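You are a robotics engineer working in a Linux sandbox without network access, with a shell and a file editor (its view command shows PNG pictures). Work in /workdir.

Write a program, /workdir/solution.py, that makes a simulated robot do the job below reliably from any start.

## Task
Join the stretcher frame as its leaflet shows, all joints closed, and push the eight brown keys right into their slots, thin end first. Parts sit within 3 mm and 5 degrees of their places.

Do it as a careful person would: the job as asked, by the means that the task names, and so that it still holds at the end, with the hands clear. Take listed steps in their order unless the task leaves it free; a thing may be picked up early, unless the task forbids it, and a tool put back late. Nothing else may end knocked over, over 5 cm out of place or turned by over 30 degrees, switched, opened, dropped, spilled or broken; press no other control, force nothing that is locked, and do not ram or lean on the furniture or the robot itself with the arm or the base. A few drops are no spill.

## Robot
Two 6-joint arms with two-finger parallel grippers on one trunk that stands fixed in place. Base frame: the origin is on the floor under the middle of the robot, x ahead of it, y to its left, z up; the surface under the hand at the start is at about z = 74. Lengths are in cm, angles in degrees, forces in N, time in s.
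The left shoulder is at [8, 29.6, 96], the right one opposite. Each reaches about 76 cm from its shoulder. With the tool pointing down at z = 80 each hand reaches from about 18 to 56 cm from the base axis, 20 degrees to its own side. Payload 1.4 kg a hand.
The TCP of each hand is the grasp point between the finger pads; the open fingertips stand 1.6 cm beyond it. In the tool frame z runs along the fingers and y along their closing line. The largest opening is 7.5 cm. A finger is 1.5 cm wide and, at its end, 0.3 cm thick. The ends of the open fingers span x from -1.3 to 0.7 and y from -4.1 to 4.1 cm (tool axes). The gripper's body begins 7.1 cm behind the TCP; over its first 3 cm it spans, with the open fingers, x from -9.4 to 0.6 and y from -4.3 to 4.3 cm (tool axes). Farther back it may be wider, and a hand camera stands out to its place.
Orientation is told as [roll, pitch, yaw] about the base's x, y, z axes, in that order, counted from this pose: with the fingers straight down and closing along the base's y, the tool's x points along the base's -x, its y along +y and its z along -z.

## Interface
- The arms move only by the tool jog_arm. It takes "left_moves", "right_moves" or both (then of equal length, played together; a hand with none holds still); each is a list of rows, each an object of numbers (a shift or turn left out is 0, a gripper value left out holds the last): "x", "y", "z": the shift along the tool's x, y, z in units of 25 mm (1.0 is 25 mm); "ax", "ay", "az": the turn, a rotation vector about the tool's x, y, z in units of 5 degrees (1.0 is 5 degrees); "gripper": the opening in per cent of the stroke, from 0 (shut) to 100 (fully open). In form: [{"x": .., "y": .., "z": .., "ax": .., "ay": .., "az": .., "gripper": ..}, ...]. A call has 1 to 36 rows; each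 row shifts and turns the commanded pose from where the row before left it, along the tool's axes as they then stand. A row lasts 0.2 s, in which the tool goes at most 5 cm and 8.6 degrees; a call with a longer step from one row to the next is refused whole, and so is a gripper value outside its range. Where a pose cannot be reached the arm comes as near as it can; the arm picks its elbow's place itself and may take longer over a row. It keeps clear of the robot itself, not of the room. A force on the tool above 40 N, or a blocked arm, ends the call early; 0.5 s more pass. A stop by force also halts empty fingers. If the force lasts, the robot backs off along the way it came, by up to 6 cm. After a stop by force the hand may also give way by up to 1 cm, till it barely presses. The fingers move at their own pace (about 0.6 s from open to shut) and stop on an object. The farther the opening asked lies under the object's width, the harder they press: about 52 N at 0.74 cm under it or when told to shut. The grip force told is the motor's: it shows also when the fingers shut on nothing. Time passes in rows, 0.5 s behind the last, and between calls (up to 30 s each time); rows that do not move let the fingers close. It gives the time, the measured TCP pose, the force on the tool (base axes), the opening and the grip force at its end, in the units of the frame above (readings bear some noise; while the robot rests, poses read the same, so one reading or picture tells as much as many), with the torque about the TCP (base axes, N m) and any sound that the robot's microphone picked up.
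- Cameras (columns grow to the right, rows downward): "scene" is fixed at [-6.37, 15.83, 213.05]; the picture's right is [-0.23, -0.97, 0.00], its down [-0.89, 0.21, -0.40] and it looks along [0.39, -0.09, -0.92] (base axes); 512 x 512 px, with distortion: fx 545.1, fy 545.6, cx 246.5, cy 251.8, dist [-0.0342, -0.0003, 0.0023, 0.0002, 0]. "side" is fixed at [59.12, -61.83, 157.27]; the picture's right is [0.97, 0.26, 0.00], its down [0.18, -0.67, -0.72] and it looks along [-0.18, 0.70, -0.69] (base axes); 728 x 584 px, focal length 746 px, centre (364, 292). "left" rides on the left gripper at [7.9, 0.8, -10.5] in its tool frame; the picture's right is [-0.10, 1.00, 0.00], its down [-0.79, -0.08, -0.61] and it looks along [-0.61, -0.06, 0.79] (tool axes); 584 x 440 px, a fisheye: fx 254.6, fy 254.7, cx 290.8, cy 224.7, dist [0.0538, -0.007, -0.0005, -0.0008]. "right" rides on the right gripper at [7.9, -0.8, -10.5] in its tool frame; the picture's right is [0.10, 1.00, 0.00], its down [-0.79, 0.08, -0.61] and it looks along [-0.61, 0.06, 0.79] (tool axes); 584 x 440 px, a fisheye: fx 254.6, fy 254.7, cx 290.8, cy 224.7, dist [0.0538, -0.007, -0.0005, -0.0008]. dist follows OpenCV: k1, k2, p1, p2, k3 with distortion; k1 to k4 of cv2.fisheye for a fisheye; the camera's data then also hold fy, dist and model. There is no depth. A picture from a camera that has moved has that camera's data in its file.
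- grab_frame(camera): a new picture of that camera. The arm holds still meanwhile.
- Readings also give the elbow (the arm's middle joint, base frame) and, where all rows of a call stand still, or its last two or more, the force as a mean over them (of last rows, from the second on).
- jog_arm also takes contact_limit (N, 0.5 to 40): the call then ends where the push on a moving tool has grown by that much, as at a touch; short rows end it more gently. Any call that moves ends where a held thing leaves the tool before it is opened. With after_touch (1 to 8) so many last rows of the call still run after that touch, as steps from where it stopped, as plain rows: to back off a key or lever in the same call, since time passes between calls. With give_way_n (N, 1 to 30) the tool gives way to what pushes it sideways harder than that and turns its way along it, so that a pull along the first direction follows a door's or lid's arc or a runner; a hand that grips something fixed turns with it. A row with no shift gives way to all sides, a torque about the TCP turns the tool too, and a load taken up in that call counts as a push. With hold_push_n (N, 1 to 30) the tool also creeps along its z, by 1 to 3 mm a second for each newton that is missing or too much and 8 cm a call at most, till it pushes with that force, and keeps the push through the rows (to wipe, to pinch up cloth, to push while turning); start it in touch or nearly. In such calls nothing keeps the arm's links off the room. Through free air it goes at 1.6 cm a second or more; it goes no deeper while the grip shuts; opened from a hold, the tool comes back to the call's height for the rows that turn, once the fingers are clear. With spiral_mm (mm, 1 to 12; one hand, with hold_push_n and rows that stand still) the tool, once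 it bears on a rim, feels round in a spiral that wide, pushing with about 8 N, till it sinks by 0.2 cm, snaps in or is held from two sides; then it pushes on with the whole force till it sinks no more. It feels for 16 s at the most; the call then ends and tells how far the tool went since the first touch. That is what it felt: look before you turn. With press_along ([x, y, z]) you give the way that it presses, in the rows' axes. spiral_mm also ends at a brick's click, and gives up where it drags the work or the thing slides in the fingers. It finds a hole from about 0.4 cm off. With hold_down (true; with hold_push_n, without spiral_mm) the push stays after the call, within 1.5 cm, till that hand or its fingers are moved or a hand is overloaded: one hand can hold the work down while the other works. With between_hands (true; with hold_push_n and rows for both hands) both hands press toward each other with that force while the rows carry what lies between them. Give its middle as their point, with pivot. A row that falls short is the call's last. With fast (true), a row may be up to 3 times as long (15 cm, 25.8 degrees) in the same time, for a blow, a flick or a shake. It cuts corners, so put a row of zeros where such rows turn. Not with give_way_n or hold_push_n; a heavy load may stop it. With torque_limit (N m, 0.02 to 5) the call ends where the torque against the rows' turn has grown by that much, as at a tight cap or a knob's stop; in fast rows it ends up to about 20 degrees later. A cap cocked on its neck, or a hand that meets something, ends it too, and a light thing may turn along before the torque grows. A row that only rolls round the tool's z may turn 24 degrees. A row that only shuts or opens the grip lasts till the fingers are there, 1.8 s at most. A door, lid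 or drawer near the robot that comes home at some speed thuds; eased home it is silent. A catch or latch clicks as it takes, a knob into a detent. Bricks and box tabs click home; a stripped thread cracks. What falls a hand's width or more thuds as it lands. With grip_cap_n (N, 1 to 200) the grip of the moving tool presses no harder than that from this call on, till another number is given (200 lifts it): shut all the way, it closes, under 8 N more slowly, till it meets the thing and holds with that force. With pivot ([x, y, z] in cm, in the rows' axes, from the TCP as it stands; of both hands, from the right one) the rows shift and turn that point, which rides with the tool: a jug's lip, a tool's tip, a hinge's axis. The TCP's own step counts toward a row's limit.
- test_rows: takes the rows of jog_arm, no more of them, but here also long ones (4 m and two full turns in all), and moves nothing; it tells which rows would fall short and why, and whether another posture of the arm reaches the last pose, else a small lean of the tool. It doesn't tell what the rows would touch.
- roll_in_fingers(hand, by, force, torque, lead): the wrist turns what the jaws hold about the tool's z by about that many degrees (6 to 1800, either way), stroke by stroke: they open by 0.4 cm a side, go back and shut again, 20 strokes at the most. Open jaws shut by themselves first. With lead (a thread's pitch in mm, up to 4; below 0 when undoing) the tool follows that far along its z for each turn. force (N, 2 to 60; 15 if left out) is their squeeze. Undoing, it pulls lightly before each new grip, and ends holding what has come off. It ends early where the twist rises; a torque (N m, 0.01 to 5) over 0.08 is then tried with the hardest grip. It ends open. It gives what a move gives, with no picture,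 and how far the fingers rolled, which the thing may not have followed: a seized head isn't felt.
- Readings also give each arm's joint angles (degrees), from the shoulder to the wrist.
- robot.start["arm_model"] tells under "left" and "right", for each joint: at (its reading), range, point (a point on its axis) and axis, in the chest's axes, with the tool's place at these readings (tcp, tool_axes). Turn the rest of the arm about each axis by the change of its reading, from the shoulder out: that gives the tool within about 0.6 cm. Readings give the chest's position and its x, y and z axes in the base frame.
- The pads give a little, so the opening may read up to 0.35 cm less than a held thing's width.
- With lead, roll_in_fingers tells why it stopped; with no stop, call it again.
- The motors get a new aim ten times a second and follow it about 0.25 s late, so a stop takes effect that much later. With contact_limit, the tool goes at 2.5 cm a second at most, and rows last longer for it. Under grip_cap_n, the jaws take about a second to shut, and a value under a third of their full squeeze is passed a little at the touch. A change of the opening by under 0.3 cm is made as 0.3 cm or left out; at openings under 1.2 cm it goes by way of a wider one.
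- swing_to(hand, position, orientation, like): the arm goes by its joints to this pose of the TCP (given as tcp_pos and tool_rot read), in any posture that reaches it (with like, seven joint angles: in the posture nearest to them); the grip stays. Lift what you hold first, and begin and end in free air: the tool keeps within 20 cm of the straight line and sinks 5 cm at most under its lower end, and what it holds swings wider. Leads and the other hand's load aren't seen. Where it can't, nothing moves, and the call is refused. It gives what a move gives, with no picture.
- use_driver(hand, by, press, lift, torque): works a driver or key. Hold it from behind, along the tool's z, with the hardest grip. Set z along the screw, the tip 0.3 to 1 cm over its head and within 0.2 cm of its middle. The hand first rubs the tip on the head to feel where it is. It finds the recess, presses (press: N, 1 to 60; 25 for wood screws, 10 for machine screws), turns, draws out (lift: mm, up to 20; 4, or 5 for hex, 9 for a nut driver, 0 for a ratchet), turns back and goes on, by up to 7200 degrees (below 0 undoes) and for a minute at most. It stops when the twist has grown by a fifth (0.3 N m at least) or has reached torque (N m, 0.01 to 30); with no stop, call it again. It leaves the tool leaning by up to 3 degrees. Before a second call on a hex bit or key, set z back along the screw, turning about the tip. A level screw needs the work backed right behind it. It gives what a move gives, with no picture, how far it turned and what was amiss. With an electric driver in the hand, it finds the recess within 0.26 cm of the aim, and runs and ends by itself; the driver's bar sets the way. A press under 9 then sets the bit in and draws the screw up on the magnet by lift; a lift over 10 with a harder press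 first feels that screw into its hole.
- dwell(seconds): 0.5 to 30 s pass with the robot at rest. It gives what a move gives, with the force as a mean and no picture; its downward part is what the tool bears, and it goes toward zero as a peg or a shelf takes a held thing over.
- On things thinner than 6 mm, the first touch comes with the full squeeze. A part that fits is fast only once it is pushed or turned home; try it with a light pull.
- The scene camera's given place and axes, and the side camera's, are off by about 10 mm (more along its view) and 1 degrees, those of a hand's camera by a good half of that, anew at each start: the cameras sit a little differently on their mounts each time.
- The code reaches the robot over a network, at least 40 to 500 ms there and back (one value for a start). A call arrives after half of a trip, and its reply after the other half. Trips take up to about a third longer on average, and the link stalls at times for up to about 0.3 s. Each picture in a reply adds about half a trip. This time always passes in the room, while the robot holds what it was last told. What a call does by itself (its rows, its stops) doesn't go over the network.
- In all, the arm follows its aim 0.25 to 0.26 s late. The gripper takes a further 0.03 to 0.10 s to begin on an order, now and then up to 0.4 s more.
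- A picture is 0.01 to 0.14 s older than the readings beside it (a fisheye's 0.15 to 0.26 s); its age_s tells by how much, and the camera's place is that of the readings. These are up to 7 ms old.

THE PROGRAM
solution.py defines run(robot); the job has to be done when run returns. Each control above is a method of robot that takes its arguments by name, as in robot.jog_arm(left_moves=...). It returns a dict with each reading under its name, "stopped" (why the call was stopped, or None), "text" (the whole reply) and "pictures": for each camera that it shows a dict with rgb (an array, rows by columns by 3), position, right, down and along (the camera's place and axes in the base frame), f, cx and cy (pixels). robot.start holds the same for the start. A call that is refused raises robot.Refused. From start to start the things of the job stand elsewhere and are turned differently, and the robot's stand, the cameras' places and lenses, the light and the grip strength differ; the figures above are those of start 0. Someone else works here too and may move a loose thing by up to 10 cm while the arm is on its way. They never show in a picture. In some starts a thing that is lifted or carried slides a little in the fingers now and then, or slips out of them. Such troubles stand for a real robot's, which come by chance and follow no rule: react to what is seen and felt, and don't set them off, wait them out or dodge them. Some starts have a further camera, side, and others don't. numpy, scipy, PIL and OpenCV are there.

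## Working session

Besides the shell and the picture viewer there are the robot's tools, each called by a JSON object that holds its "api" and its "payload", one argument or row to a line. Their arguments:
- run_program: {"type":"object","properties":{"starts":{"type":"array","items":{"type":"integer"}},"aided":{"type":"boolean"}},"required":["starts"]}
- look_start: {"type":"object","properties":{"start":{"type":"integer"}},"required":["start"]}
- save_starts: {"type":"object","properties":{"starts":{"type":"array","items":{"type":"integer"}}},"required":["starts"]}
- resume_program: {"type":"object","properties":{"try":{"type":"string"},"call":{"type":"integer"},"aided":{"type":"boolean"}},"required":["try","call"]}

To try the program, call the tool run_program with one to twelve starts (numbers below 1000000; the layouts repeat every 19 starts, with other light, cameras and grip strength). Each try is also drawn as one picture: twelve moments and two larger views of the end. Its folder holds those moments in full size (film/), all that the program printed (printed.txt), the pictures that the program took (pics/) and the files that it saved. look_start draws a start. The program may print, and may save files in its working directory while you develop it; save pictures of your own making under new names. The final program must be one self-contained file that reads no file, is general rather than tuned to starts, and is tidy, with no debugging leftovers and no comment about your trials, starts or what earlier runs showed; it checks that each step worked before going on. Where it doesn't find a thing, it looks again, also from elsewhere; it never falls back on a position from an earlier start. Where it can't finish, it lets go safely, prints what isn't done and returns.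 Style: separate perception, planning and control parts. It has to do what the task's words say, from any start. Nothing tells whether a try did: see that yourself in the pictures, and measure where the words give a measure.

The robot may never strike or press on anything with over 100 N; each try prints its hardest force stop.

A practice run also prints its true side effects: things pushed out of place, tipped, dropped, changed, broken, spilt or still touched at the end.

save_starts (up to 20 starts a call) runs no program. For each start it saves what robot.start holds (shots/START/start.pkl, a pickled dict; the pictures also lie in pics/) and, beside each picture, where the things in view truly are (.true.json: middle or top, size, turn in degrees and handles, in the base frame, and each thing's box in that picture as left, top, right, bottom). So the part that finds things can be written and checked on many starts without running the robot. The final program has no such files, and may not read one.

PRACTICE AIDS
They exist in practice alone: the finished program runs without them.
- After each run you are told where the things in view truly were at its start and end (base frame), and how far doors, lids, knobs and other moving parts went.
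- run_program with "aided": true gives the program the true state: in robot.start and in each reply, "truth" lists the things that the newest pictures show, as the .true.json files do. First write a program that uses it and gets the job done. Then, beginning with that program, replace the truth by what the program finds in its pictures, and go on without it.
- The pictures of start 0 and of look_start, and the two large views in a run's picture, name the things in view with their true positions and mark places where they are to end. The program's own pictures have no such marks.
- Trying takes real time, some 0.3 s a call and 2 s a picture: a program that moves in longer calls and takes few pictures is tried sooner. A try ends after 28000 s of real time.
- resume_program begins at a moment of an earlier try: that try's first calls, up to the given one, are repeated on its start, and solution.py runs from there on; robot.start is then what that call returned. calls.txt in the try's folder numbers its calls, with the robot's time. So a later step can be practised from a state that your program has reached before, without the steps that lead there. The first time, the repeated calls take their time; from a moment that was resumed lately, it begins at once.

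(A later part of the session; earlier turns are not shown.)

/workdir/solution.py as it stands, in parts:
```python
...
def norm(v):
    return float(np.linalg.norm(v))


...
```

{"api": "run_program", "payload": {
  "starts": [148,149,150,151,152,153,154,155,156,157]
}}

```text
start 148: the program ran to its end; ended at 1759 s after 1076 calls; force stops 0; side effects: none; picture: runs/067_start148/film.png
truly, at the start (base frame, cm): stamped stretcher bar middle [64.7, 14.9, 75.7], turned -91.0 degrees; long stretcher bar middle [59.1, 28.1, 75.7], turned 92.0 degrees; short stretcher bar middle [38.5, 28.9, 75.7], turned -15.0 degrees; short stretcher bar middle [48.5, 27.9, 75.7], turned 166.0 degrees; cross brace middle [72.9, 24.8, 75.7], turned -177.0 degrees; canvas key middle [38.5, -9.6, 75.9], turned -177.0 degrees; canvas key middle [39.0, -17.5, 75.9], turned -177.0 degrees; canvas key middle [43.7, -9.3, 75.9], turned -177.0 degrees; canvas key middle [44.1, -17.3, 75.9], turned -177.0 degrees; canvas key middle [48.9, -9.0, 75.9], turned -177.0 degrees; canvas key middle [49.3, -17.0, 75.9], turned -177.0 degrees; canvas key middle [54.1, -8.8, 75.9], turned -177.0 degrees; canvas key middle [54.5, -16.8, 75.9], turned -177.0 degrees; key rest middle [46.6, -13.6, 74.8], turned -87.0 degrees; green small tube middle [54.4, -35.4, 75.4], turned -90.0 degrees; black small tube middle [59.6, -35.4, 75.4], turned -90.0 degrees
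truly, at the end (base frame, cm): stamped stretcher bar middle [55.3, 29.0, 75.7], turned -90.0 degrees; long stretcher bar middle [38.5, 29.1, 75.7], turned 90.0 degrees; short stretcher bar middle [46.8, 10.6, 75.7], turned 90.0 degrees; short stretcher bar middle [47.0, 47.4, 75.7], turned -90.0 degrees; cross brace middle [46.9, 29.0, 75.7], turned -90.0 degrees; canvas key middle [40.3, 42.3, 75.7], turned 89.0 degrees; canvas key middle [50.2, 45.7, 75.7], turned 0.0 degrees; canvas key middle [40.1, 15.9, 75.7], turned 90.0 degrees; canvas key middle [43.6, 12.4, 75.7], turned 178.0 degrees; canvas key middle [53.5, 15.8, 75.7], turned -90.0 degrees; canvas key middle [43.8, 45.7, 75.7], turned 2.0 degrees; canvas key middle [53.7, 42.1, 75.7], turned -90.0 degrees; canvas key middle [50.0, 12.3, 75.7], turned 179.0 degrees; dipper cup middle [39.0, 61.5, 75.7], turned 90.0 degrees; head rail middle [39.0, 73.5, 74.6], turned -90.0 degrees; dipper cup middle [47.0, 61.5, 75.7], turned 90.0 degrees

start 149: the program ran to its end; ended at 1858 s after 958 calls; force stops 0; side effects: none; picture: runs/067_start149/film.png
truly, at the start (base frame, cm): stamped stretcher bar middle [70.5, -4.1, 75.7], turned -92.0 degrees; long stretcher bar middle [43.0, -5.2, 75.7], turned -93.0 degrees; short stretcher bar middle [56.1, 21.3, 75.7], turned -161.0 degrees; short stretcher bar middle [54.5, -11.8, 75.7], turned -23.0 degrees; cross brace middle [71.7, 24.3, 75.7], turned -109.0 degrees; canvas key middle [43.5, -30.9, 75.9], turned 178.0 degrees; canvas key middle [43.2, -38.9, 75.9], turned 178.0 degrees; canvas key middle [48.6, -31.0, 75.9], turned 178.0 degrees; canvas key middle [48.4, -39.0, 75.9], turned 178.0 degrees; canvas key middle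 [53.8, -31.2, 75.9], turned 178.0 degrees; canvas key middle [53.6, -39.2, 75.9], turned 178.0 degrees; canvas key middle [59.0, -31.3, 75.9], turned 178.0 degrees; canvas key middle [58.8, -39.3, 75.9], turned 178.0 degrees; key rest middle [51.1, -35.5, 74.8], turned -92.0 degrees; green small tube middle [54.4, -55.4, 75.4], turned -90.0 degrees
truly, at the end (base frame, cm): stamped stretcher bar middle [56.1, -1.1, 75.7], turned -89.0 degrees; long stretcher bar middle [39.3, -1.4, 75.7], turned 91.0 degrees; short stretcher bar middle [47.3, 17.2, 75.7], turned -89.0 degrees; short stretcher bar middle [48.2, -19.6, 75.7], turned 91.0 degrees; cross brace middle [47.7, -1.2, 75.7], turned -89.0 degrees; canvas key middle [41.3, -14.6, 75.7], turned 90.0 degrees; canvas key middle [45.0, -18.0, 75.7], turned -180.0 degrees; canvas key middle [54.7, -14.3, 75.7], turned -89.0 degrees; canvas key middle [44.2, 15.4, 75.7], turned 2.0 degrees; canvas key middle [54.1, 12.1, 75.7], turned -89.0 degrees; canvas key middle [51.3, -17.8, 75.7], turned -178.0 degrees; canvas key middle [40.7, 11.8, 75.7], turned 90.0 degrees; canvas key middle [50.5, 15.5, 75.7], turned 1.0 degrees; head rail middle [39.0, 53.5, 74.6], turned -90.0 degrees; dipper cup middle [39.0, 41.5, 75.7], turned 90.0 degrees; star knob middle [46.5, 50.0, 74.7], turned 90.0 degrees

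start 150: the program ran to its end; ended at 1813 s after 1050 calls; force stops 0; side effects: none; picture: runs/067_start150/film.png
truly, at the start (base frame, cm): stamped stretcher bar middle [62.4, 5.3, 75.7], turned -87.0 degrees; long stretcher bar middle [35.7, 7.6, 75.7], turned 83.0 degrees; short stretcher bar middle [40.5, 31.5, 75.7], turned -90.0 degrees; short stretcher bar middle [43.4, 41.1, 75.7], turned 92.0 degrees; cross brace middle [50.8, 18.9, 75.7], turned -159.0 degrees; canvas key middle [38.0, -20.4, 75.9], turned -173.0 degrees; canvas key middle [39.0, -28.3, 75.9], turned -173.0 degrees; canvas key middle [43.1, -19.8, 75.9], turned -173.0 degrees; canvas key middle [44.1, -27.7, 75.9], turned -173.0 degrees; canvas key middle [48.3, -19.1, 75.9], turned -173.0 degrees; canvas key middle [49.3, -27.1, 75.9], turned -173.0 degrees; canvas key middle [53.5, -18.5, 75.9], turned -173.0 degrees; canvas key middle [54.4, -26.4, 75.9], turned -173.0 degrees; key rest middle [46.3, -23.8, 74.8], turned -83.0 degrees; green small tube middle [49.4, -45.4, 75.4], turned -90.0 degrees; black small tube middle [54.6, -45.4, 75.4], turned -90.0 degrees
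truly, at the end (base frame, cm): stamped stretcher bar middle [51.0, 23.1, 75.7], turned -89.0 degrees; long stretcher bar middle [34.2, 22.6, 75.7], turned 91.0 degrees; short stretcher bar middle [43.0, 4.4, 75.7], turned 91.0 degrees; short stretcher bar middle [42.2, 41.2, 75.7], turned -89.0 degrees; cross brace middle [42.6, 22.8, 75.7], turned -89.0 degrees; canvas key middle [35.6, 35.8, 75.7], turned 91.0 degrees; canvas key middle [45.4, 39.6, 75.7], turned 2.0 degrees; canvas key middle [36.2, 9.5, 75.7], turned 91.0 degrees; canvas key middle [39.8, 6.0, 75.7], turned -180.0 degrees; canvas key middle [49.6, 9.8, 75.7], turned -89.0 degrees; canvas key middle [46.1, 6.3, 75.7], turned -178.0 degrees; canvas key middle [48.9, 36.2, 75.7], turned -89.0 degrees; canvas key middle [39.0, 39.5, 75.7], turned 2.0 degrees; dipper cup middle [34.0, 51.5, 75.7], turned 90.0 degrees; head rail middle [34.0, 63.5, 74.6], turned -90.0 degrees; dipper cup middle [42.0, 51.5, 75.7], turned 90.0 degrees

start 151: the program ran to its end; ended at 1708 s after 933 calls; force stops 0; side effects: none; picture: runs/067_start151/film.png
truly, at the start (base frame, cm): stamped stretcher bar middle [63.5, -4.3, 75.7], turned -92.0 degrees; long stretcher bar middle [35.0, -2.9, 75.7], turned 90.0 degrees; short stretcher bar middle [49.5, 15.1, 75.7], turned -83.0 degrees; short stretcher bar middle [56.2, 28.8, 75.7], turned 161.0 degrees; cross brace middle [52.3, -0.8, 75.7], turned -39.0 degrees; canvas key middle [41.3, -29.8, 75.9], turned 178.0 degrees; canvas key middle [41.0, -37.8, 75.9], turned 178.0 degrees; canvas key middle [46.5, -30.0, 75.9], turned 178.0 degrees; canvas key middle [46.2, -38.0, 75.9], turned 178.0 degrees; canvas key middle [51.7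, -30.1, 75.9], turned 178.0 degrees; canvas key middle [51.4, -38.1, 75.9], turned 178.0 degrees; canvas key middle [56.9, -30.3, 75.9], turned 178.0 degrees; canvas key middle [56.6, -38.3, 75.9], turned 178.0 degrees; dipper cup middle [39.0, 41.5, 75.7], turned 90.0 degrees; head rail middle [39.0, 53.5, 74.6], turned -90.0 degrees; dipper cup middle [47.0, 41.5, 75.7], turned 90.0 degrees
truly, at the end (base frame, cm): stamped stretcher bar middle [57.8, -0.1, 75.7], turned -91.0 degrees; long stretcher bar middle [41.0, 0.3, 75.7], turned 89.0 degrees; short stretcher bar middle [49.8, 18.5, 75.7], turned -91.0 degrees; short stretcher bar middle [49.1, -18.3, 75.7], turned 89.0 degrees; cross brace middle [49.4, 0.1, 75.7], turned 89.0 degrees; canvas key middle [42.4, -13.0, 75.7], turned 89.0 degrees; canvas key middle [45.9, -16.6, 75.7], turned 178.0 degrees; canvas key middle [42.9, 13.4, 75.7], turned 88.0 degrees; canvas key middle [52.9, 16.7, 75.7], turned -1.0 degrees; canvas key middle [56.4, 13.1, 75.7], turned -91.0 degrees; canvas key middle [52.3, -16.6, 75.7], turned 180.0 degrees; canvas key middle [55.9, -13.3, 75.7], turned -91.0 degrees; canvas key middle [46.6, 16.8, 75.7], turned 0.0 degrees; head rail middle [39.0, 53.5, 74.6], turned -90.0 degrees; dipper cup middle [39.0, 41.5, 75.7], turned 90.0 degrees; star knob middle [46.5, 50.0, 74.7], turned 90.0 degrees

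start 152: the program ran to its end; ended at 1846 s after 981 calls; force stops 0; side effects: none; picture: runs/067_start152/film.png
truly, at the start (base frame, cm): stamped stretcher bar middle [63.6, 36.6, 75.7], turned -105.0 degrees; long stretcher bar middle [31.4, 15.6, 75.7], turned 93.0 degrees; short stretcher bar middle [50.4, 9.7, 75.7], turned 176.0 degrees; short stretcher bar middle [48.7, 46.9, 75.7], turned -33.0 degrees; cross brace middle [45.0, 23.0, 75.7], turned 84.0 degrees; canvas key middle [39.1, -7.5, 75.9], turned -177.0 degrees; canvas key middle [39.5, -15.5, 75.9], turned -177.0 degrees; canvas key middle [44.3, -7.2, 75.9], turned -177.0 degrees; canvas key middle [44.7, -15.2, 75.9], turned -177.0 degrees; canvas key middle [49.5, -7.0, 75.9], turned -177.0 degrees; canvas key middle [49.9, -14.9, 75.9], turned -177.0 degrees; canvas key middle [54.6, -6.7, 75.9], turned -177.0 degrees; canvas key middle [55.0, -14.7, 75.9], turned -177.0 degrees; paint box middle [48.8, -42.0, 75.3], turned -90.0 degrees; green small tube middle [49.4, -35.4, 75.4], turned -90.0 degrees; yellow small tube middle [49.4, -48.6, 75.4], turned 90.0 degrees
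truly, at the end (base frame, cm): stamped stretcher bar middle [50.9, 27.5, 75.7], turned -89.0 degrees; long stretcher bar middle [34.1, 27.1, 75.7], turned 91.0 degrees; short stretcher bar middle [42.9, 8.9, 75.7], turned 91.0 degrees; short stretcher bar middle [42.0, 45.7, 75.7], turned -89.0 degrees; cross brace middle [42.5, 27.3, 75.7], turned 91.0 degrees; canvas key middle [36.1, 14.0, 75.7], turned 90.0 degrees; canvas key middle [39.7, 10.5, 75.7], turned 179.0 degrees; canvas key middle [49.5, 14.2, 75.7], turned -89.0 degrees; canvas key middle [38.9, 43.9, 75.7], turned 3.0 degrees; canvas key middle [49.0, 40.6, 75.7], turned -89.0 degrees; canvas key middle [46.1, 10.6, 75.7], turned 1.0 degrees; canvas key middle [35.5, 40.4, 75.7], turned 91.0 degrees; canvas key middle [45.3, 44.1, 75.7], turned 1.0 degrees; dipper cup middle [34.0, 61.5, 75.7], turned 90.0 degrees; dipper cup middle [42.0, 61.5, 75.7], turned 90.0 degrees; head rail middle [34.0, 73.5, 74.6], turned -90.0 degrees

start 153: the program ran to its end; ended at 1734 s after 1065 calls; force stops 0; side effects: none; picture: runs/067_start153/film.png
truly, at the start (base frame, cm): stamped stretcher bar middle [67.3, 9.3, 75.7], turned 89.0 degrees; long stretcher bar middle [45.0, 16.0, 75.7], turned 68.0 degrees; short stretcher bar middle [73.8, 50.9, 75.7], turned -7.0 degrees; short stretcher bar middle [49.1, 55.6, 75.7], turned 87.0 degrees; cross brace middle [50.2, 43.2, 75.7], turned 89.0 degrees; canvas key middle [39.6, -10.9, 75.9], turned 180.0 degrees; canvas key middle [39.6, -18.9, 75.9], turned 180.0 degrees; canvas key middle [44.8, -10.9, 75.9], turned 180.0 degrees; canvas key middle [44.8, -18.9, 75.9], turned 180.0 degrees; canvas key middle [50.0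, -10.9, 75.9], turned 180.0 degrees; canvas key middle [50.0, -18.9, 75.9], turned 180.0 degrees; canvas key middle [55.2, -11.0, 75.9], turned 180.0 degrees; canvas key middle [55.2, -19.0, 75.9], turned 180.0 degrees; paint box middle [53.8, -42.0, 75.3], turned -90.0 degrees; yellow small tube middle [54.4, -48.6, 75.4], turned 90.0 degrees; green small tube middle [54.4, -35.4, 75.4], turned -90.0 degrees
truly, at the end (base frame, cm): stamped stretcher bar middle [56.4, 25.0, 75.7], turned -88.0 degrees; long stretcher bar middle [39.6, 24.3, 75.7], turned 92.0 degrees; short stretcher bar middle [47.3, 43.0, 75.7], turned -88.0 degrees; short stretcher bar middle [48.7, 6.2, 75.7], turned 92.0 degrees; cross brace middle [48.0, 24.6, 75.7], turned 92.0 degrees; canvas key middle [40.8, 37.6, 75.7], turned 92.0 degrees; canvas key middle [44.2, 41.2, 75.7], turned 4.0 degrees; canvas key middle [41.8, 11.2, 75.7], turned 92.0 degrees; canvas key middle [45.4, 7.8, 75.7], turned -179.0 degrees; canvas key middle [54.2, 38.1, 75.7], turned -88.0 degrees; canvas key middle [51.8, 8.1, 75.7], turned -178.0 degrees; canvas key middle [55.2, 11.7, 75.7], turned -88.0 degrees; canvas key middle [50.5, 41.4, 75.7], turned 2.0 degrees; dipper cup middle [39.0, 61.5, 75.7], turned 90.0 degrees; dipper cup middle [47.0, 61.5, 75.7], turned 90.0 degrees; head rail middle [39.0, 73.5, 74.6], turned -90.0 degrees

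start 154: the program ran to its end; ended at 1854 s after 970 calls; force stops 0; side effects: none; picture: runs/067_start154/film.png
truly, at the start (base frame, cm): stamped stretcher bar middle [61.9, 2.1, 75.7], turned -91.0 degrees; long stretcher bar middle [34.0, 1.1, 75.7], turned 90.0 degrees; short stretcher bar middle [48.1, -5.4, 75.7], turned 64.0 degrees; short stretcher bar middle [43.1, 34.0, 75.7], turned 103.0 degrees; cross brace middle [64.7, 32.3, 75.7], turned 132.0 degrees; canvas key middle [39.5, -25.9, 75.9], turned -178.0 degrees; canvas key middle [39.7, -33.9, 75.9], turned -178.0 degrees; canvas key middle [44.7, -25.7, 75.9], turned -178.0 degrees; canvas key middle [44.9, -33.7, 75.9], turned -178.0 degrees; canvas key middle [49.9, -25.6, 75.9], turned -178.0 degrees; canvas key middle [50.1, -33.5, 75.9], turned -178.0 degrees; canvas key middle [55.1, -25.4, 75.9], turned -178.0 degrees; canvas key middle [55.3, -33.4, 75.9], turned -178.0 degrees; dipper cup middle [34.0, 46.5, 75.7], turned 90.0 degrees; dipper cup middle [42.0, 46.5, 75.7], turned 90.0 degrees; head rail middle [34.0, 58.5, 74.6], turned -90.0 degrees
truly, at the end (base frame, cm): stamped stretcher bar middle [51.3, 3.6, 75.7], turned -87.0 degrees; long stretcher bar middle [34.5, 2.7, 75.7], turned 93.0 degrees; short stretcher bar middle [44.1, -15.2, 75.7], turned 93.0 degrees; short stretcher bar middle [41.8, 21.5, 75.7], turned -87.0 degrees; cross brace middle [42.9, 3.1, 75.7], turned 93.0 degrees; canvas key middle [37.0, -10.4, 75.7], turned 93.0 degrees; canvas key middle [35.5, 16.0, 75.7], turned 93.0 degrees; canvas key middle [50.4, -9.7, 75.7], turned -86.0 degrees; canvas key middle [40.8, -13.7, 75.7], turned -178.0 degrees; canvas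 key middle [48.9, 16.6, 75.7], turned -87.0 degrees; canvas key middle [47.1, -13.3, 75.7], turned -177.0 degrees; canvas key middle [45.1, 20.0, 75.7], turned 3.0 degrees; canvas key middle [38.7, 19.6, 75.7], turned 4.0 degrees; dipper cup middle [34.0, 46.5, 75.7], turned 90.0 degrees; head rail middle [34.0, 58.5, 74.6], turned -90.0 degrees; star knob middle [41.5, 55.0, 74.7], turned 90.0 degrees

start 155: the program ran to its end; ended at 1789 s after 935 calls; force stops 0; side effects: none; picture: runs/067_start155/film.png
truly, at the start (base frame, cm): stamped stretcher bar middle [54.6, 14.2, 75.7], turned -89.0 degrees; long stretcher bar middle [25.6, 5.6, 75.7], turned 88.0 degrees; short stretcher bar middle [39.2, 13.3, 75.7], turned 83.0 degrees; short stretcher bar middle [34.6, 39.1, 75.7], turned -111.0 degrees; cross brace middle [55.2, 39.6, 75.7], turned -93.0 degrees; canvas key middle [36.1, -10.6, 75.9], turned 177.0 degrees; canvas key middle [35.7, -18.6, 75.9], turned 177.0 degrees; canvas key middle [41.3, -10.9, 75.9], turned 177.0 degrees; canvas key middle [40.9, -18.9, 75.9], turned 177.0 degrees; canvas key middle [46.5, -11.2, 75.9], turned 177.0 degrees; canvas key middle [46.1, -19.2, 75.9], turned 177.0 degrees; canvas key middle [51.7, -11.5, 75.9], turned 177.0 degrees; canvas key middle [51.3, -19.5, 75.9], turned 177.0 degrees; paint box middle [43.8, -47.0, 75.3], turned -90.0 degrees; green small tube middle [44.4, -40.4, 75.4], turned -90.0 degrees; yellow small tube middle [44.4, -53.6, 75.4], turned 90.0 degrees
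truly, at the end (base frame, cm): stamped stretcher bar middle [46.4, 18.3, 75.7], turned -88.0 degrees; long stretcher bar middle [29.6, 17.9, 75.7], turned 92.0 degrees; short stretcher bar middle [38.5, -0.3, 75.7], turned 92.0 degrees; short stretcher bar middle [37.5, 36.5, 75.7], turned -88.0 degrees; cross brace middle [38.0, 18.1, 75.7], turned -88.0 degrees; canvas key middle [31.7, 4.8, 75.7], turned 91.0 degrees; canvas key middle [35.2, 1.3, 75.7], turned -180.0 degrees; canvas key middle [44.3, 31.4, 75.7], turned -88.0 degrees; canvas key middle [41.6, 1.5, 75.7], turned -178.0 degrees; canvas key middle [45.1, 5.1, 75.7], turned -88.0 degrees; canvas key middle [34.4, 34.7, 75.7], turned 5.0 degrees; canvas key middle [30.9, 31.1, 75.7], turned 91.0 degrees; canvas key middle [40.7, 34.9, 75.7], turned 1.0 degrees; dipper cup middle [29.0, 56.5, 75.7], turned 90.0 degrees; dipper cup middle [37.0, 56.5, 75.7], turned 90.0 degrees; head rail middle [29.0, 68.5, 74.6], turned -90.0 degrees

start 156: the program ran to its end; ended at 1763 s after 1101 calls; force stops 0; side effects: none; picture: runs/067_start156/film.png
truly, at the start (base frame, cm): stamped stretcher bar middle [62.2, 9.4, 75.7], turned -90.0 degrees; long stretcher bar middle [30.7, 12.2, 75.7], turned 89.0 degrees; short stretcher bar middle [38.9, 43.3, 75.7], turned -110.0 degrees; short stretcher bar middle [59.8, 43.6, 75.7], turned 18.0 degrees; cross brace middle [45.5, 16.7, 75.7], turned -25.0 degrees; canvas key middle [38.3, -7.8, 75.9], turned -175.0 degrees; canvas key middle [39.0, -15.8, 75.9], turned -175.0 degrees; canvas key middle [43.5, -7.4, 75.9], turned -175.0 degrees; canvas key middle [44.1, -15.4, 75.9], turned -175.0 degrees; canvas key middle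 [48.7, -7.0, 75.9], turned -175.0 degrees; canvas key middle [49.3, -15.0, 75.9], turned -175.0 degrees; canvas key middle [53.9, -6.6, 75.9], turned -175.0 degrees; canvas key middle [54.5, -14.5, 75.9], turned -175.0 degrees; key rest middle [46.4, -11.6, 74.8], turned -85.0 degrees; green small tube middle [49.4, -35.4, 75.4], turned -90.0 degrees; black small tube middle [54.6, -35.4, 75.4], turned -90.0 degrees
truly, at the end (base frame, cm): stamped stretcher bar middle [50.8, 23.2, 75.7], turned -90.0 degrees; long stretcher bar middle [33.9, 23.3, 75.7], turned 90.0 degrees; short stretcher bar middle [42.5, 41.6, 75.7], turned -90.0 degrees; short stretcher bar middle [42.3, 4.8, 75.7], turned 90.0 degrees; cross brace middle [42.4, 23.2, 75.7], turned -90.0 degrees; canvas key middle [35.7, 10.1, 75.7], turned 89.0 degrees; canvas key middle [39.3, 39.9, 75.7], turned 1.0 degrees; canvas key middle [35.7, 36.5, 75.7], turned 89.0 degrees; canvas key middle [39.2, 6.6, 75.7], turned 178.0 degrees; canvas key middle [49.1, 36.4, 75.7], turned -90.0 degrees; canvas key middle [45.5, 6.6, 75.7], turned 180.0 degrees; canvas key middle [49.0, 10.0, 75.7], turned -91.0 degrees; canvas key middle [45.6, 39.9, 75.7], turned 0.0 degrees; dipper cup middle [34.0, 61.5, 75.7], turned 90.0 degrees; dipper cup middle [42.0, 61.5, 75.7], turned 90.0 degrees; head rail middle [34.0, 73.5, 74.6], turned -90.0 degrees

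start 157: the program ran to its end; ended at 1827 s after 1046 calls; force stops 0; side effects: none; picture: runs/067_start157/film.png
truly, at the start (base frame, cm): stamped stretcher bar middle [69.1, -4.3, 75.7], turned 99.0 degrees; long stretcher bar middle [30.4, -2.4, 75.7], turned 88.0 degrees; short stretcher bar middle [54.7, 20.3, 75.7], turned 92.0 degrees; short stretcher bar middle [44.7, 30.9, 75.7], turned 92.0 degrees; cross brace middle [52.6, 3.3, 75.7], turned 142.0 degrees; canvas key middle [40.7, -23.6, 75.9], turned -156.0 degrees; canvas key middle [44.0, -30.9, 75.9], turned -156.0 degrees; canvas key middle [45.5, -21.5, 75.9], turned -156.0 degrees; canvas key middle [48.7, -28.8, 75.9], turned -156.0 degrees; canvas key middle [50.3, -19.4, 75.9], turned -156.0 degrees; canvas key middle [53.5, -26.7, 75.9], turned -156.0 degrees; canvas key middle [55.0, -17.3, 75.9], turned -156.0 degrees; canvas key middle [58.2, -24.6, 75.9], turned -156.0 degrees; dipper cup middle [34.0, 41.5, 75.7], turned 90.0 degrees; green small tube middle [49.4, -55.4, 75.4], turned -90.0 degrees; dipper cup middle [42.0, 41.5, 75.7], turned 90.0 degrees
truly, at the end (base frame, cm): stamped stretcher bar middle [52.0, 10.3, 75.7], turned -88.0 degrees; long stretcher bar middle [35.1, 9.8, 75.7], turned 92.0 degrees; short stretcher bar middle [43.0, 28.4, 75.7], turned -88.0 degrees; short stretcher bar middle [44.1, -8.3, 75.7], turned 92.0 degrees; cross brace middle [43.5, 10.0, 75.7], turned 92.0 degrees; canvas key middle [36.4, 23.1, 75.7], turned 92.0 degrees; canvas key middle [46.2, 26.8, 75.7], turned 2.0 degrees; canvas key middle [37.3, -3.3, 75.7], turned 91.0 degrees; canvas key middle [40.8, -6.7, 75.7], turned -179.0 degrees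; canvas key middle [50.6, -3.0, 75.7], turned -88.0 degrees; canvas key middle [39.8, 26.7, 75.7], turned 2.0 degrees; canvas key middle [49.9, 23.4, 75.7], turned -88.0 degrees; canvas key middle [47.2, -6.6, 75.7], turned -178.0 degrees; head rail middle [34.0, 53.5, 74.6], turned -90.0 degrees; dipper cup middle [34.0, 41.5, 75.7], turned 90.0 degrees; star knob middle [41.5, 50.0, 74.7], turned 90.0 degrees
```

```bash
cd /workdir; cmp solution.py runs/067_start148/solution.py && echo same; cat > /tmp/v.py <<'EOF'
import numpy as np
D={148:"55.3 29 -90;38.5 29.1 90;46.8 10.6 90;47 47.4 -90;46.9 29 -90;40.3 42.3 89;50.2 45.7 0;40.1 15.9 90;43.6 12.4 178;53.5 15.8 -90;43.8 45.7 2;53.7 42.1 -90;50 12.3 179",
149:"56.1 -1.1 -89;39.3 -1.4 91;47.3 17.2 -89;48.2 -19.6 91;47.7 -1.2 -89;41.3 -14.6 90;45 -18 -180;54.7 -14.3 -89;44.2 15.4 2;54.1 12.1 -89;51.3 -17.8 -178;40.7 11.8 90;50.5 15.5 1",
150:"51 23.1 -89;34.2 22.6 91;43 4.4 91;42.2 41.2 -89;42.6 22.8 -89;35.6 35.8 91;45.4 39.6 2;36.2 9.5 91;39.8 6 -180;49.6 9.8 -89;46.1 6.3 -178;48.9 36.2 -89;39 39.5 2",
151:"57.8 -0.1 -91;41 0.3 89;49.8 18.5 -91;49.1 -18.3 89;49.4 0.1 89;42.4 -13 89;45.9 -16.6 178;42.9 13.4 88;52.9 16.7 -1;56.4 13.1 -91;52.3 -16.6 180;55.9 -13.3 -91;46.6 16.8 0",
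152:"50.9 27.5 -89;34.1 27.1 91;42.9 8.9 91;42 45.7 -89;42.5 27.3 91;36.1 14 90;39.7 10.5 179;49.5 14.2 -89;38.9 43.9 3;49 40.6 -89;46.1 10.6 1;35.5 40.4 91;45.3 44.1 1",
153:"56.4 25 -88;39.6 24.3 92;47.3 43 -88;48.7 6.2 92;48 24.6 92;40.8 37.6 92;44.2 41.2 4;41.8 11.2 92;45.4 7.8 -179;54.2 38.1 -88;51.8 8.1 -178;55.2 11.7 -88;50.5 41.4 2",
154:"51.3 3.6 -87;34.5 2.7 93;44.1 -15.2 93;41.8 21.5 -87;42.9 3.1 93;37 -10.4 93;35.5 16 93;50.4 -9.7 -86;40.8 -13.7 -178;48.9 16.6 -87;47.1 -13.3 -177;45.1 20 3;38.7 19.6 4",
155:"46.4 18.3 -88;29.6 17.9 92;38.5 -0.3 92;37.5 36.5 -88;38 18.1 -88;31.7 4.8 91;35.2 1.3 -180;44.3 31.4 -88;41.6 1.5 -178;45.1 5.1 -88;34.4 34.7 5;30.9 31.1 91;40.7 34.9 1",
156:"50.8 23.2 -90;33.9 23.3 90;42.5 41.6 -90;42.3 4.8 90;42.4 23.2 -90;35.7 10.1 89;39.3 39.9 1;35.7 36.5 89;39.2 6.6 178;49.1 36.4 -90;45.5 6.6 180;49 10 -91;45.6 39.9 0",
157:"52 10.3 -88;35.1 9.8 92;43 28.4 -88;44.1 -8.3 92;43.5 10 92;36.4 23.1 92;46.2 26.8 2;37.3 -3.3 91;40.8 -6.7 -179;50.6 -3 -88;39.8 26.7 2;49.9 23.4 -88;47.2 -6.6 -178"}
for k,s in D.items():
    a=np.array([[float(v) for v in r.split()] for r in s.split(';')])
    u=a[2,:2]-a[3,:2];u/=np.linalg.norm(u);u*=np.sign(u[1]);v=np.array([u[1],-u[0]]);c=a[:5,:2].mean(0)
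    p=np.abs(np.c_[(a[:,:2]-c)@u,(a[:,:2]-c)@v])
    homes=np.array([(0,8.4),(18.4,0),(0,0),(13.2,6.71),(16.71,3.2)])
    e=np.linalg.norm(p[:,None]-homes,axis=2).min(1);ang=(a[:,2]-a[0,2]+45)%90-45
    print(k,'bars %.2f keys %.2f angle %.0f'%(e[:5].max(),e[5:].max(),abs(ang).max()))
EOF
python3 /tmp/v.py; for d in runs/067_*; do echo $d $(ls $d/pics | grep scene.png | cut -d_ -f1 | tr '\n' ' ') "| $(cat $d/printed.txt)"; done; ls runs/067_start152/film
```

```text
same
148 bars 0.03 keys 0.09 angle 2
149 bars 0.09 keys 0.09 angle 1
150 bars 0.10 keys 0.13 angle 1
151 bars 0.05 keys 0.09 angle 1
152 bars 0.03 keys 0.15 angle 2
153 bars 0.06 keys 0.07 angle 2
154 bars 0.09 keys 0.17 angle 1
155 bars 0.03 keys 0.09 angle 3
156 bars 0.09 keys 0.13 angle 2
157 bars 0.06 keys 0.09 angle 1
runs/067_start148 000 004 035 | 
runs/067_start149 000 004 031 | 
runs/067_start150 000 004 041 | 
runs/067_start151 000 004 033 | 
runs/067_start152 000 004 034 707 | 
runs/067_start153 000 004 056 | 
runs/067_start154 000 003 027 576 874 | 
runs/067_start155 000 004 028 | 
runs/067_start156 000 004 039 | 
runs/067_start157 000 004 044 | 
00_0s.png
01_51s.png
02_103s.png
03_175s.png
04_273s.png
05_422s.png
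06_690s.png
07_859s.png
08_1072s.png
09_1271s.png
10_1566s.png
11_1846s.png
```

View /workdir/runs/067_start152/film.png

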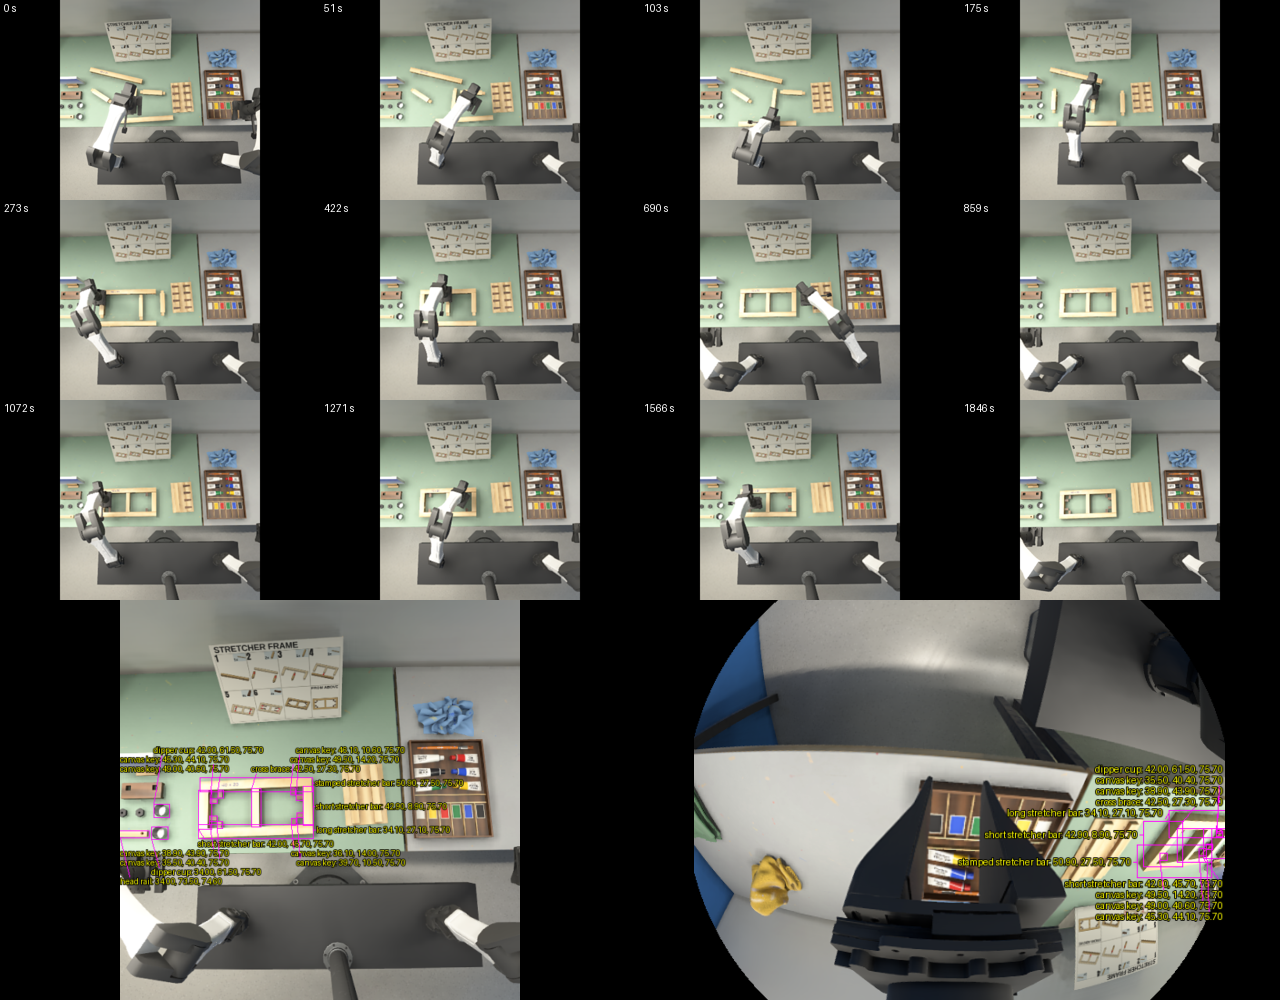

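```bash
cd /workdir && cat > /tmp/mm.py <<'EOF'
import glob,cv2,os,numpy as np
num=lambda f:int(os.path.basename(f).split('_')[0])
rows=[]
def row(run,sel):
    ims=[]
    for f in sel:
        im=cv2.resize(cv2.imread(f),(330,250),interpolation=cv2.INTER_AREA);cv2.putText(im,run[-3:]+' '+os.path.basename(f)[:-4],(5,16),0,.5,(0,255,255),1);ims.append(im)
    while len(ims)<6: ims.append(np.zeros_like(ims[0]))
    rows.append(np.hstack(ims))
for run,c in (('067_start152',707),('067_start154',576),('067_start154',874)):
    fs=sorted(glob.glob(f'runs/{run}/pics/*.png'),key=num);k=[num(f) for f in fs].index(c)
    row(run,fs[k-5:k+1]);row(run,fs[k+1:k+7])
cv2.imwrite('pics/m.png',np.vstack(rows))
fs=sorted(glob.glob('runs/067_start152/pics/*.png'),key=num);print([os.path.basename(f) for f in fs[-4:]])
cv2.imwrite('pics/n.png',np.hstack([cv2.resize(cv2.imread(f),None,fx=1.6,fy=1.6,interpolation=cv2.INTER_CUBIC) for f in fs[-2:]]))
EOF
python3 /tmp/mm.py
```

```text
['1036_left.png', '1040_left.png', '1043_left.png', '1045_left.png']
```

View /workdir/pics/m.png

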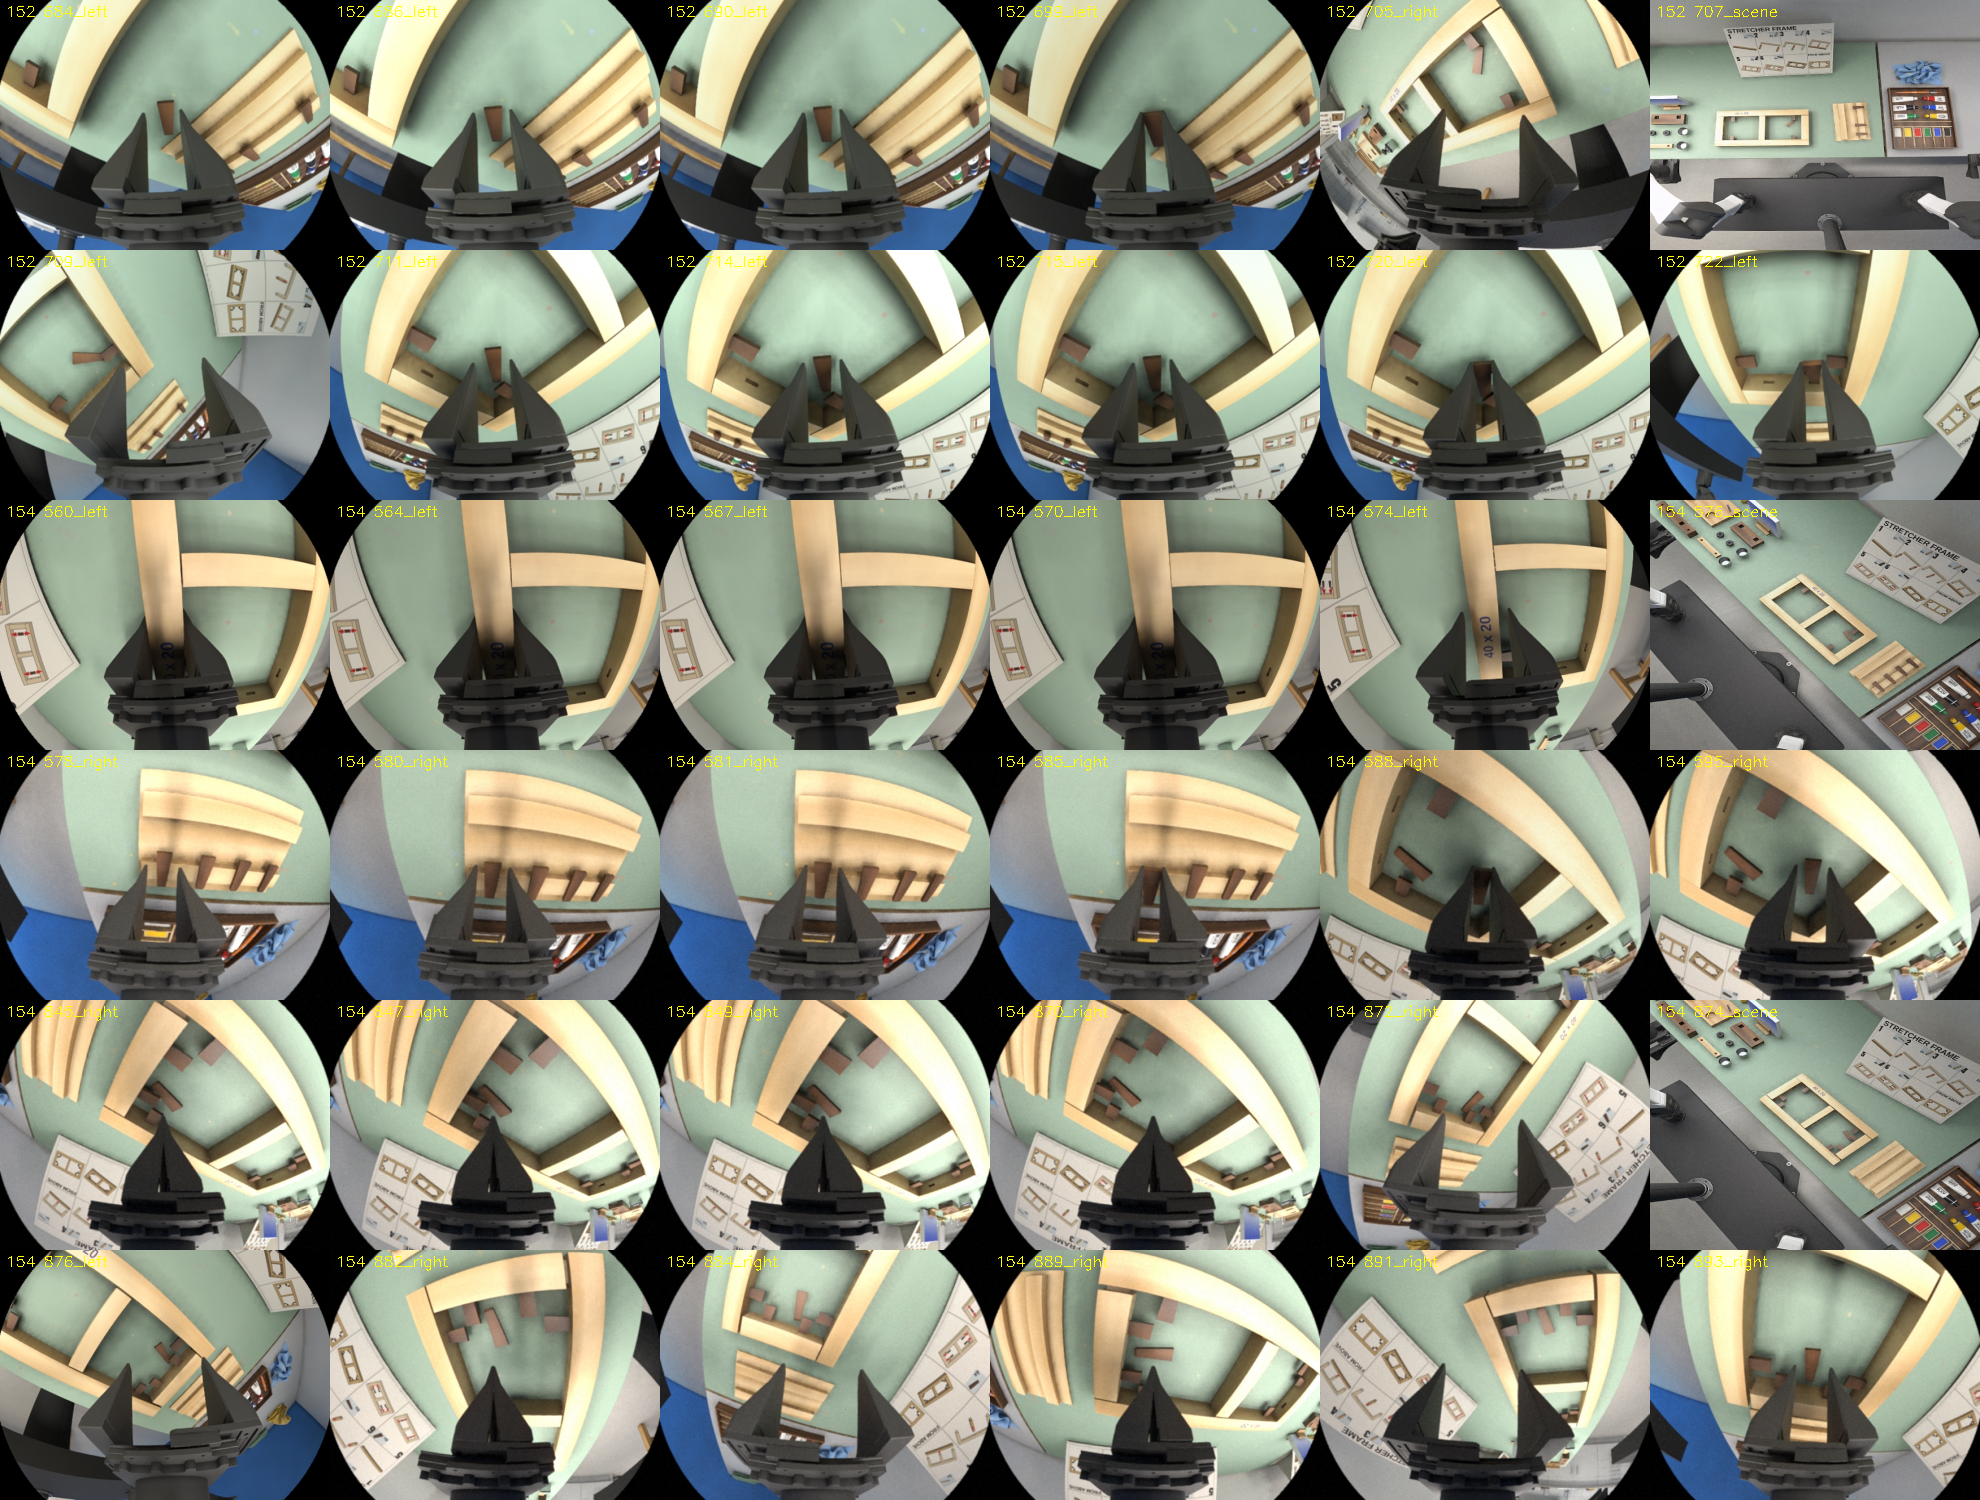

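View /workdir/pics/n.png

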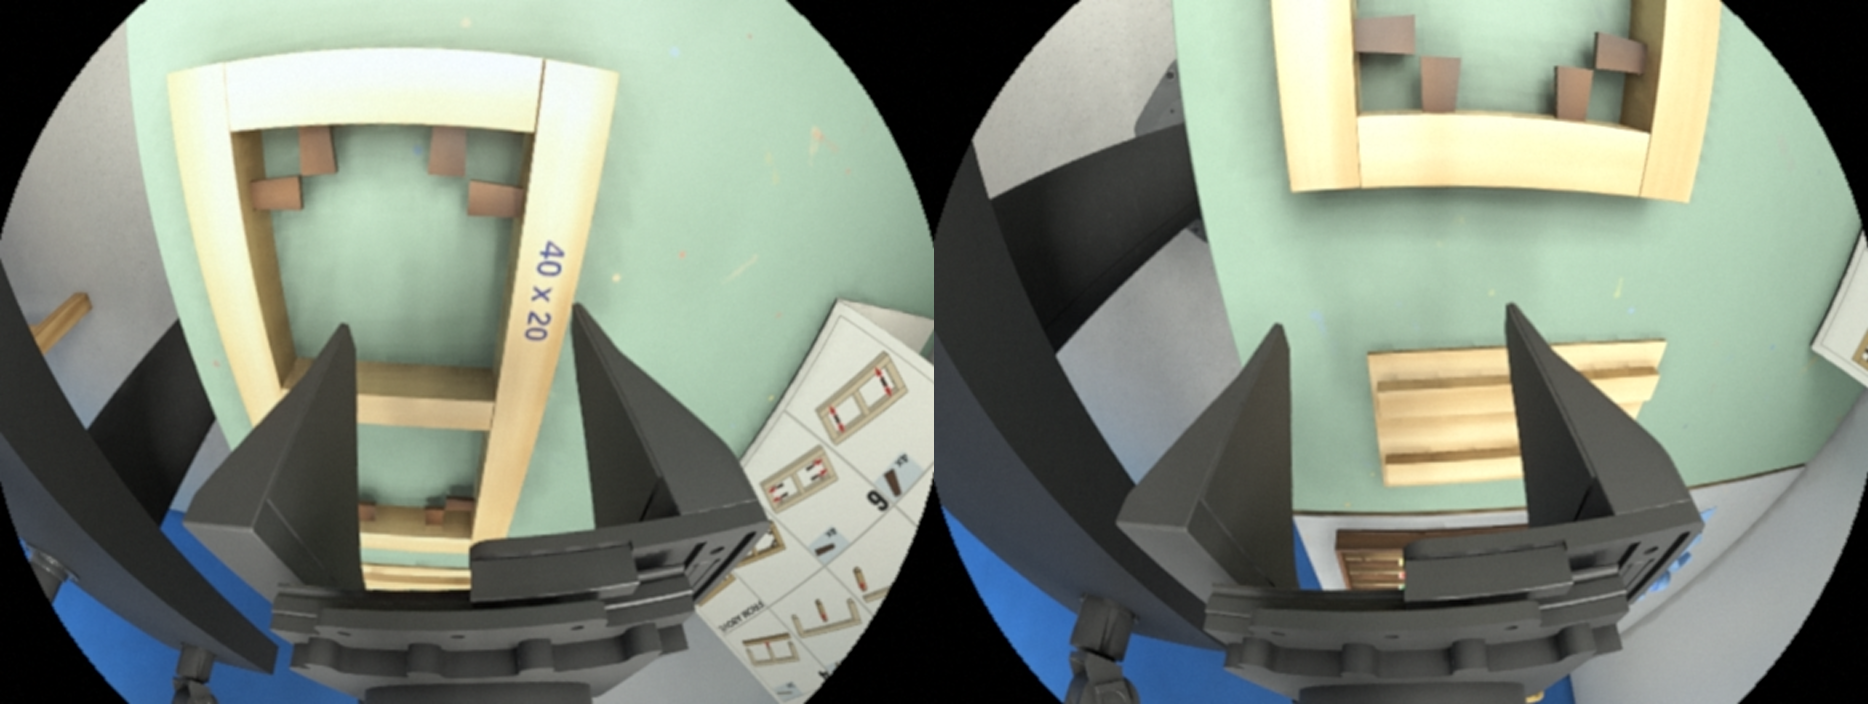

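```bash
cd /workdir && cat > /tmp/mm.py <<'EOF'
import glob,cv2,os,numpy as np
num=lambda f:int(os.path.basename(f).split('_')[0])
fs=[f for f in sorted(glob.glob('runs/067_start154/pics/*.png'),key=num) if 440<=num(f)<=560][-40:]
ims=[]
for f in fs:
    im=cv2.resize(cv2.imread(f),(248,187),interpolation=cv2.INTER_AREA);cv2.putText(im,os.path.basename(f)[:-4],(5,16),0,.5,(0,255,255),1);ims.append(im)
while len(ims)%8: ims.append(np.zeros_like(ims[0]))
cv2.imwrite('pics/m.png',np.vstack([np.hstack(ims[i:i+8]) for i in range(0,len(ims),8)]))
EOF
python3 /tmp/mm.py; cmp solution.py runs/067_start157/solution.py && echo "solution.py is the tested file"
```

```text
solution.py is the tested file
```

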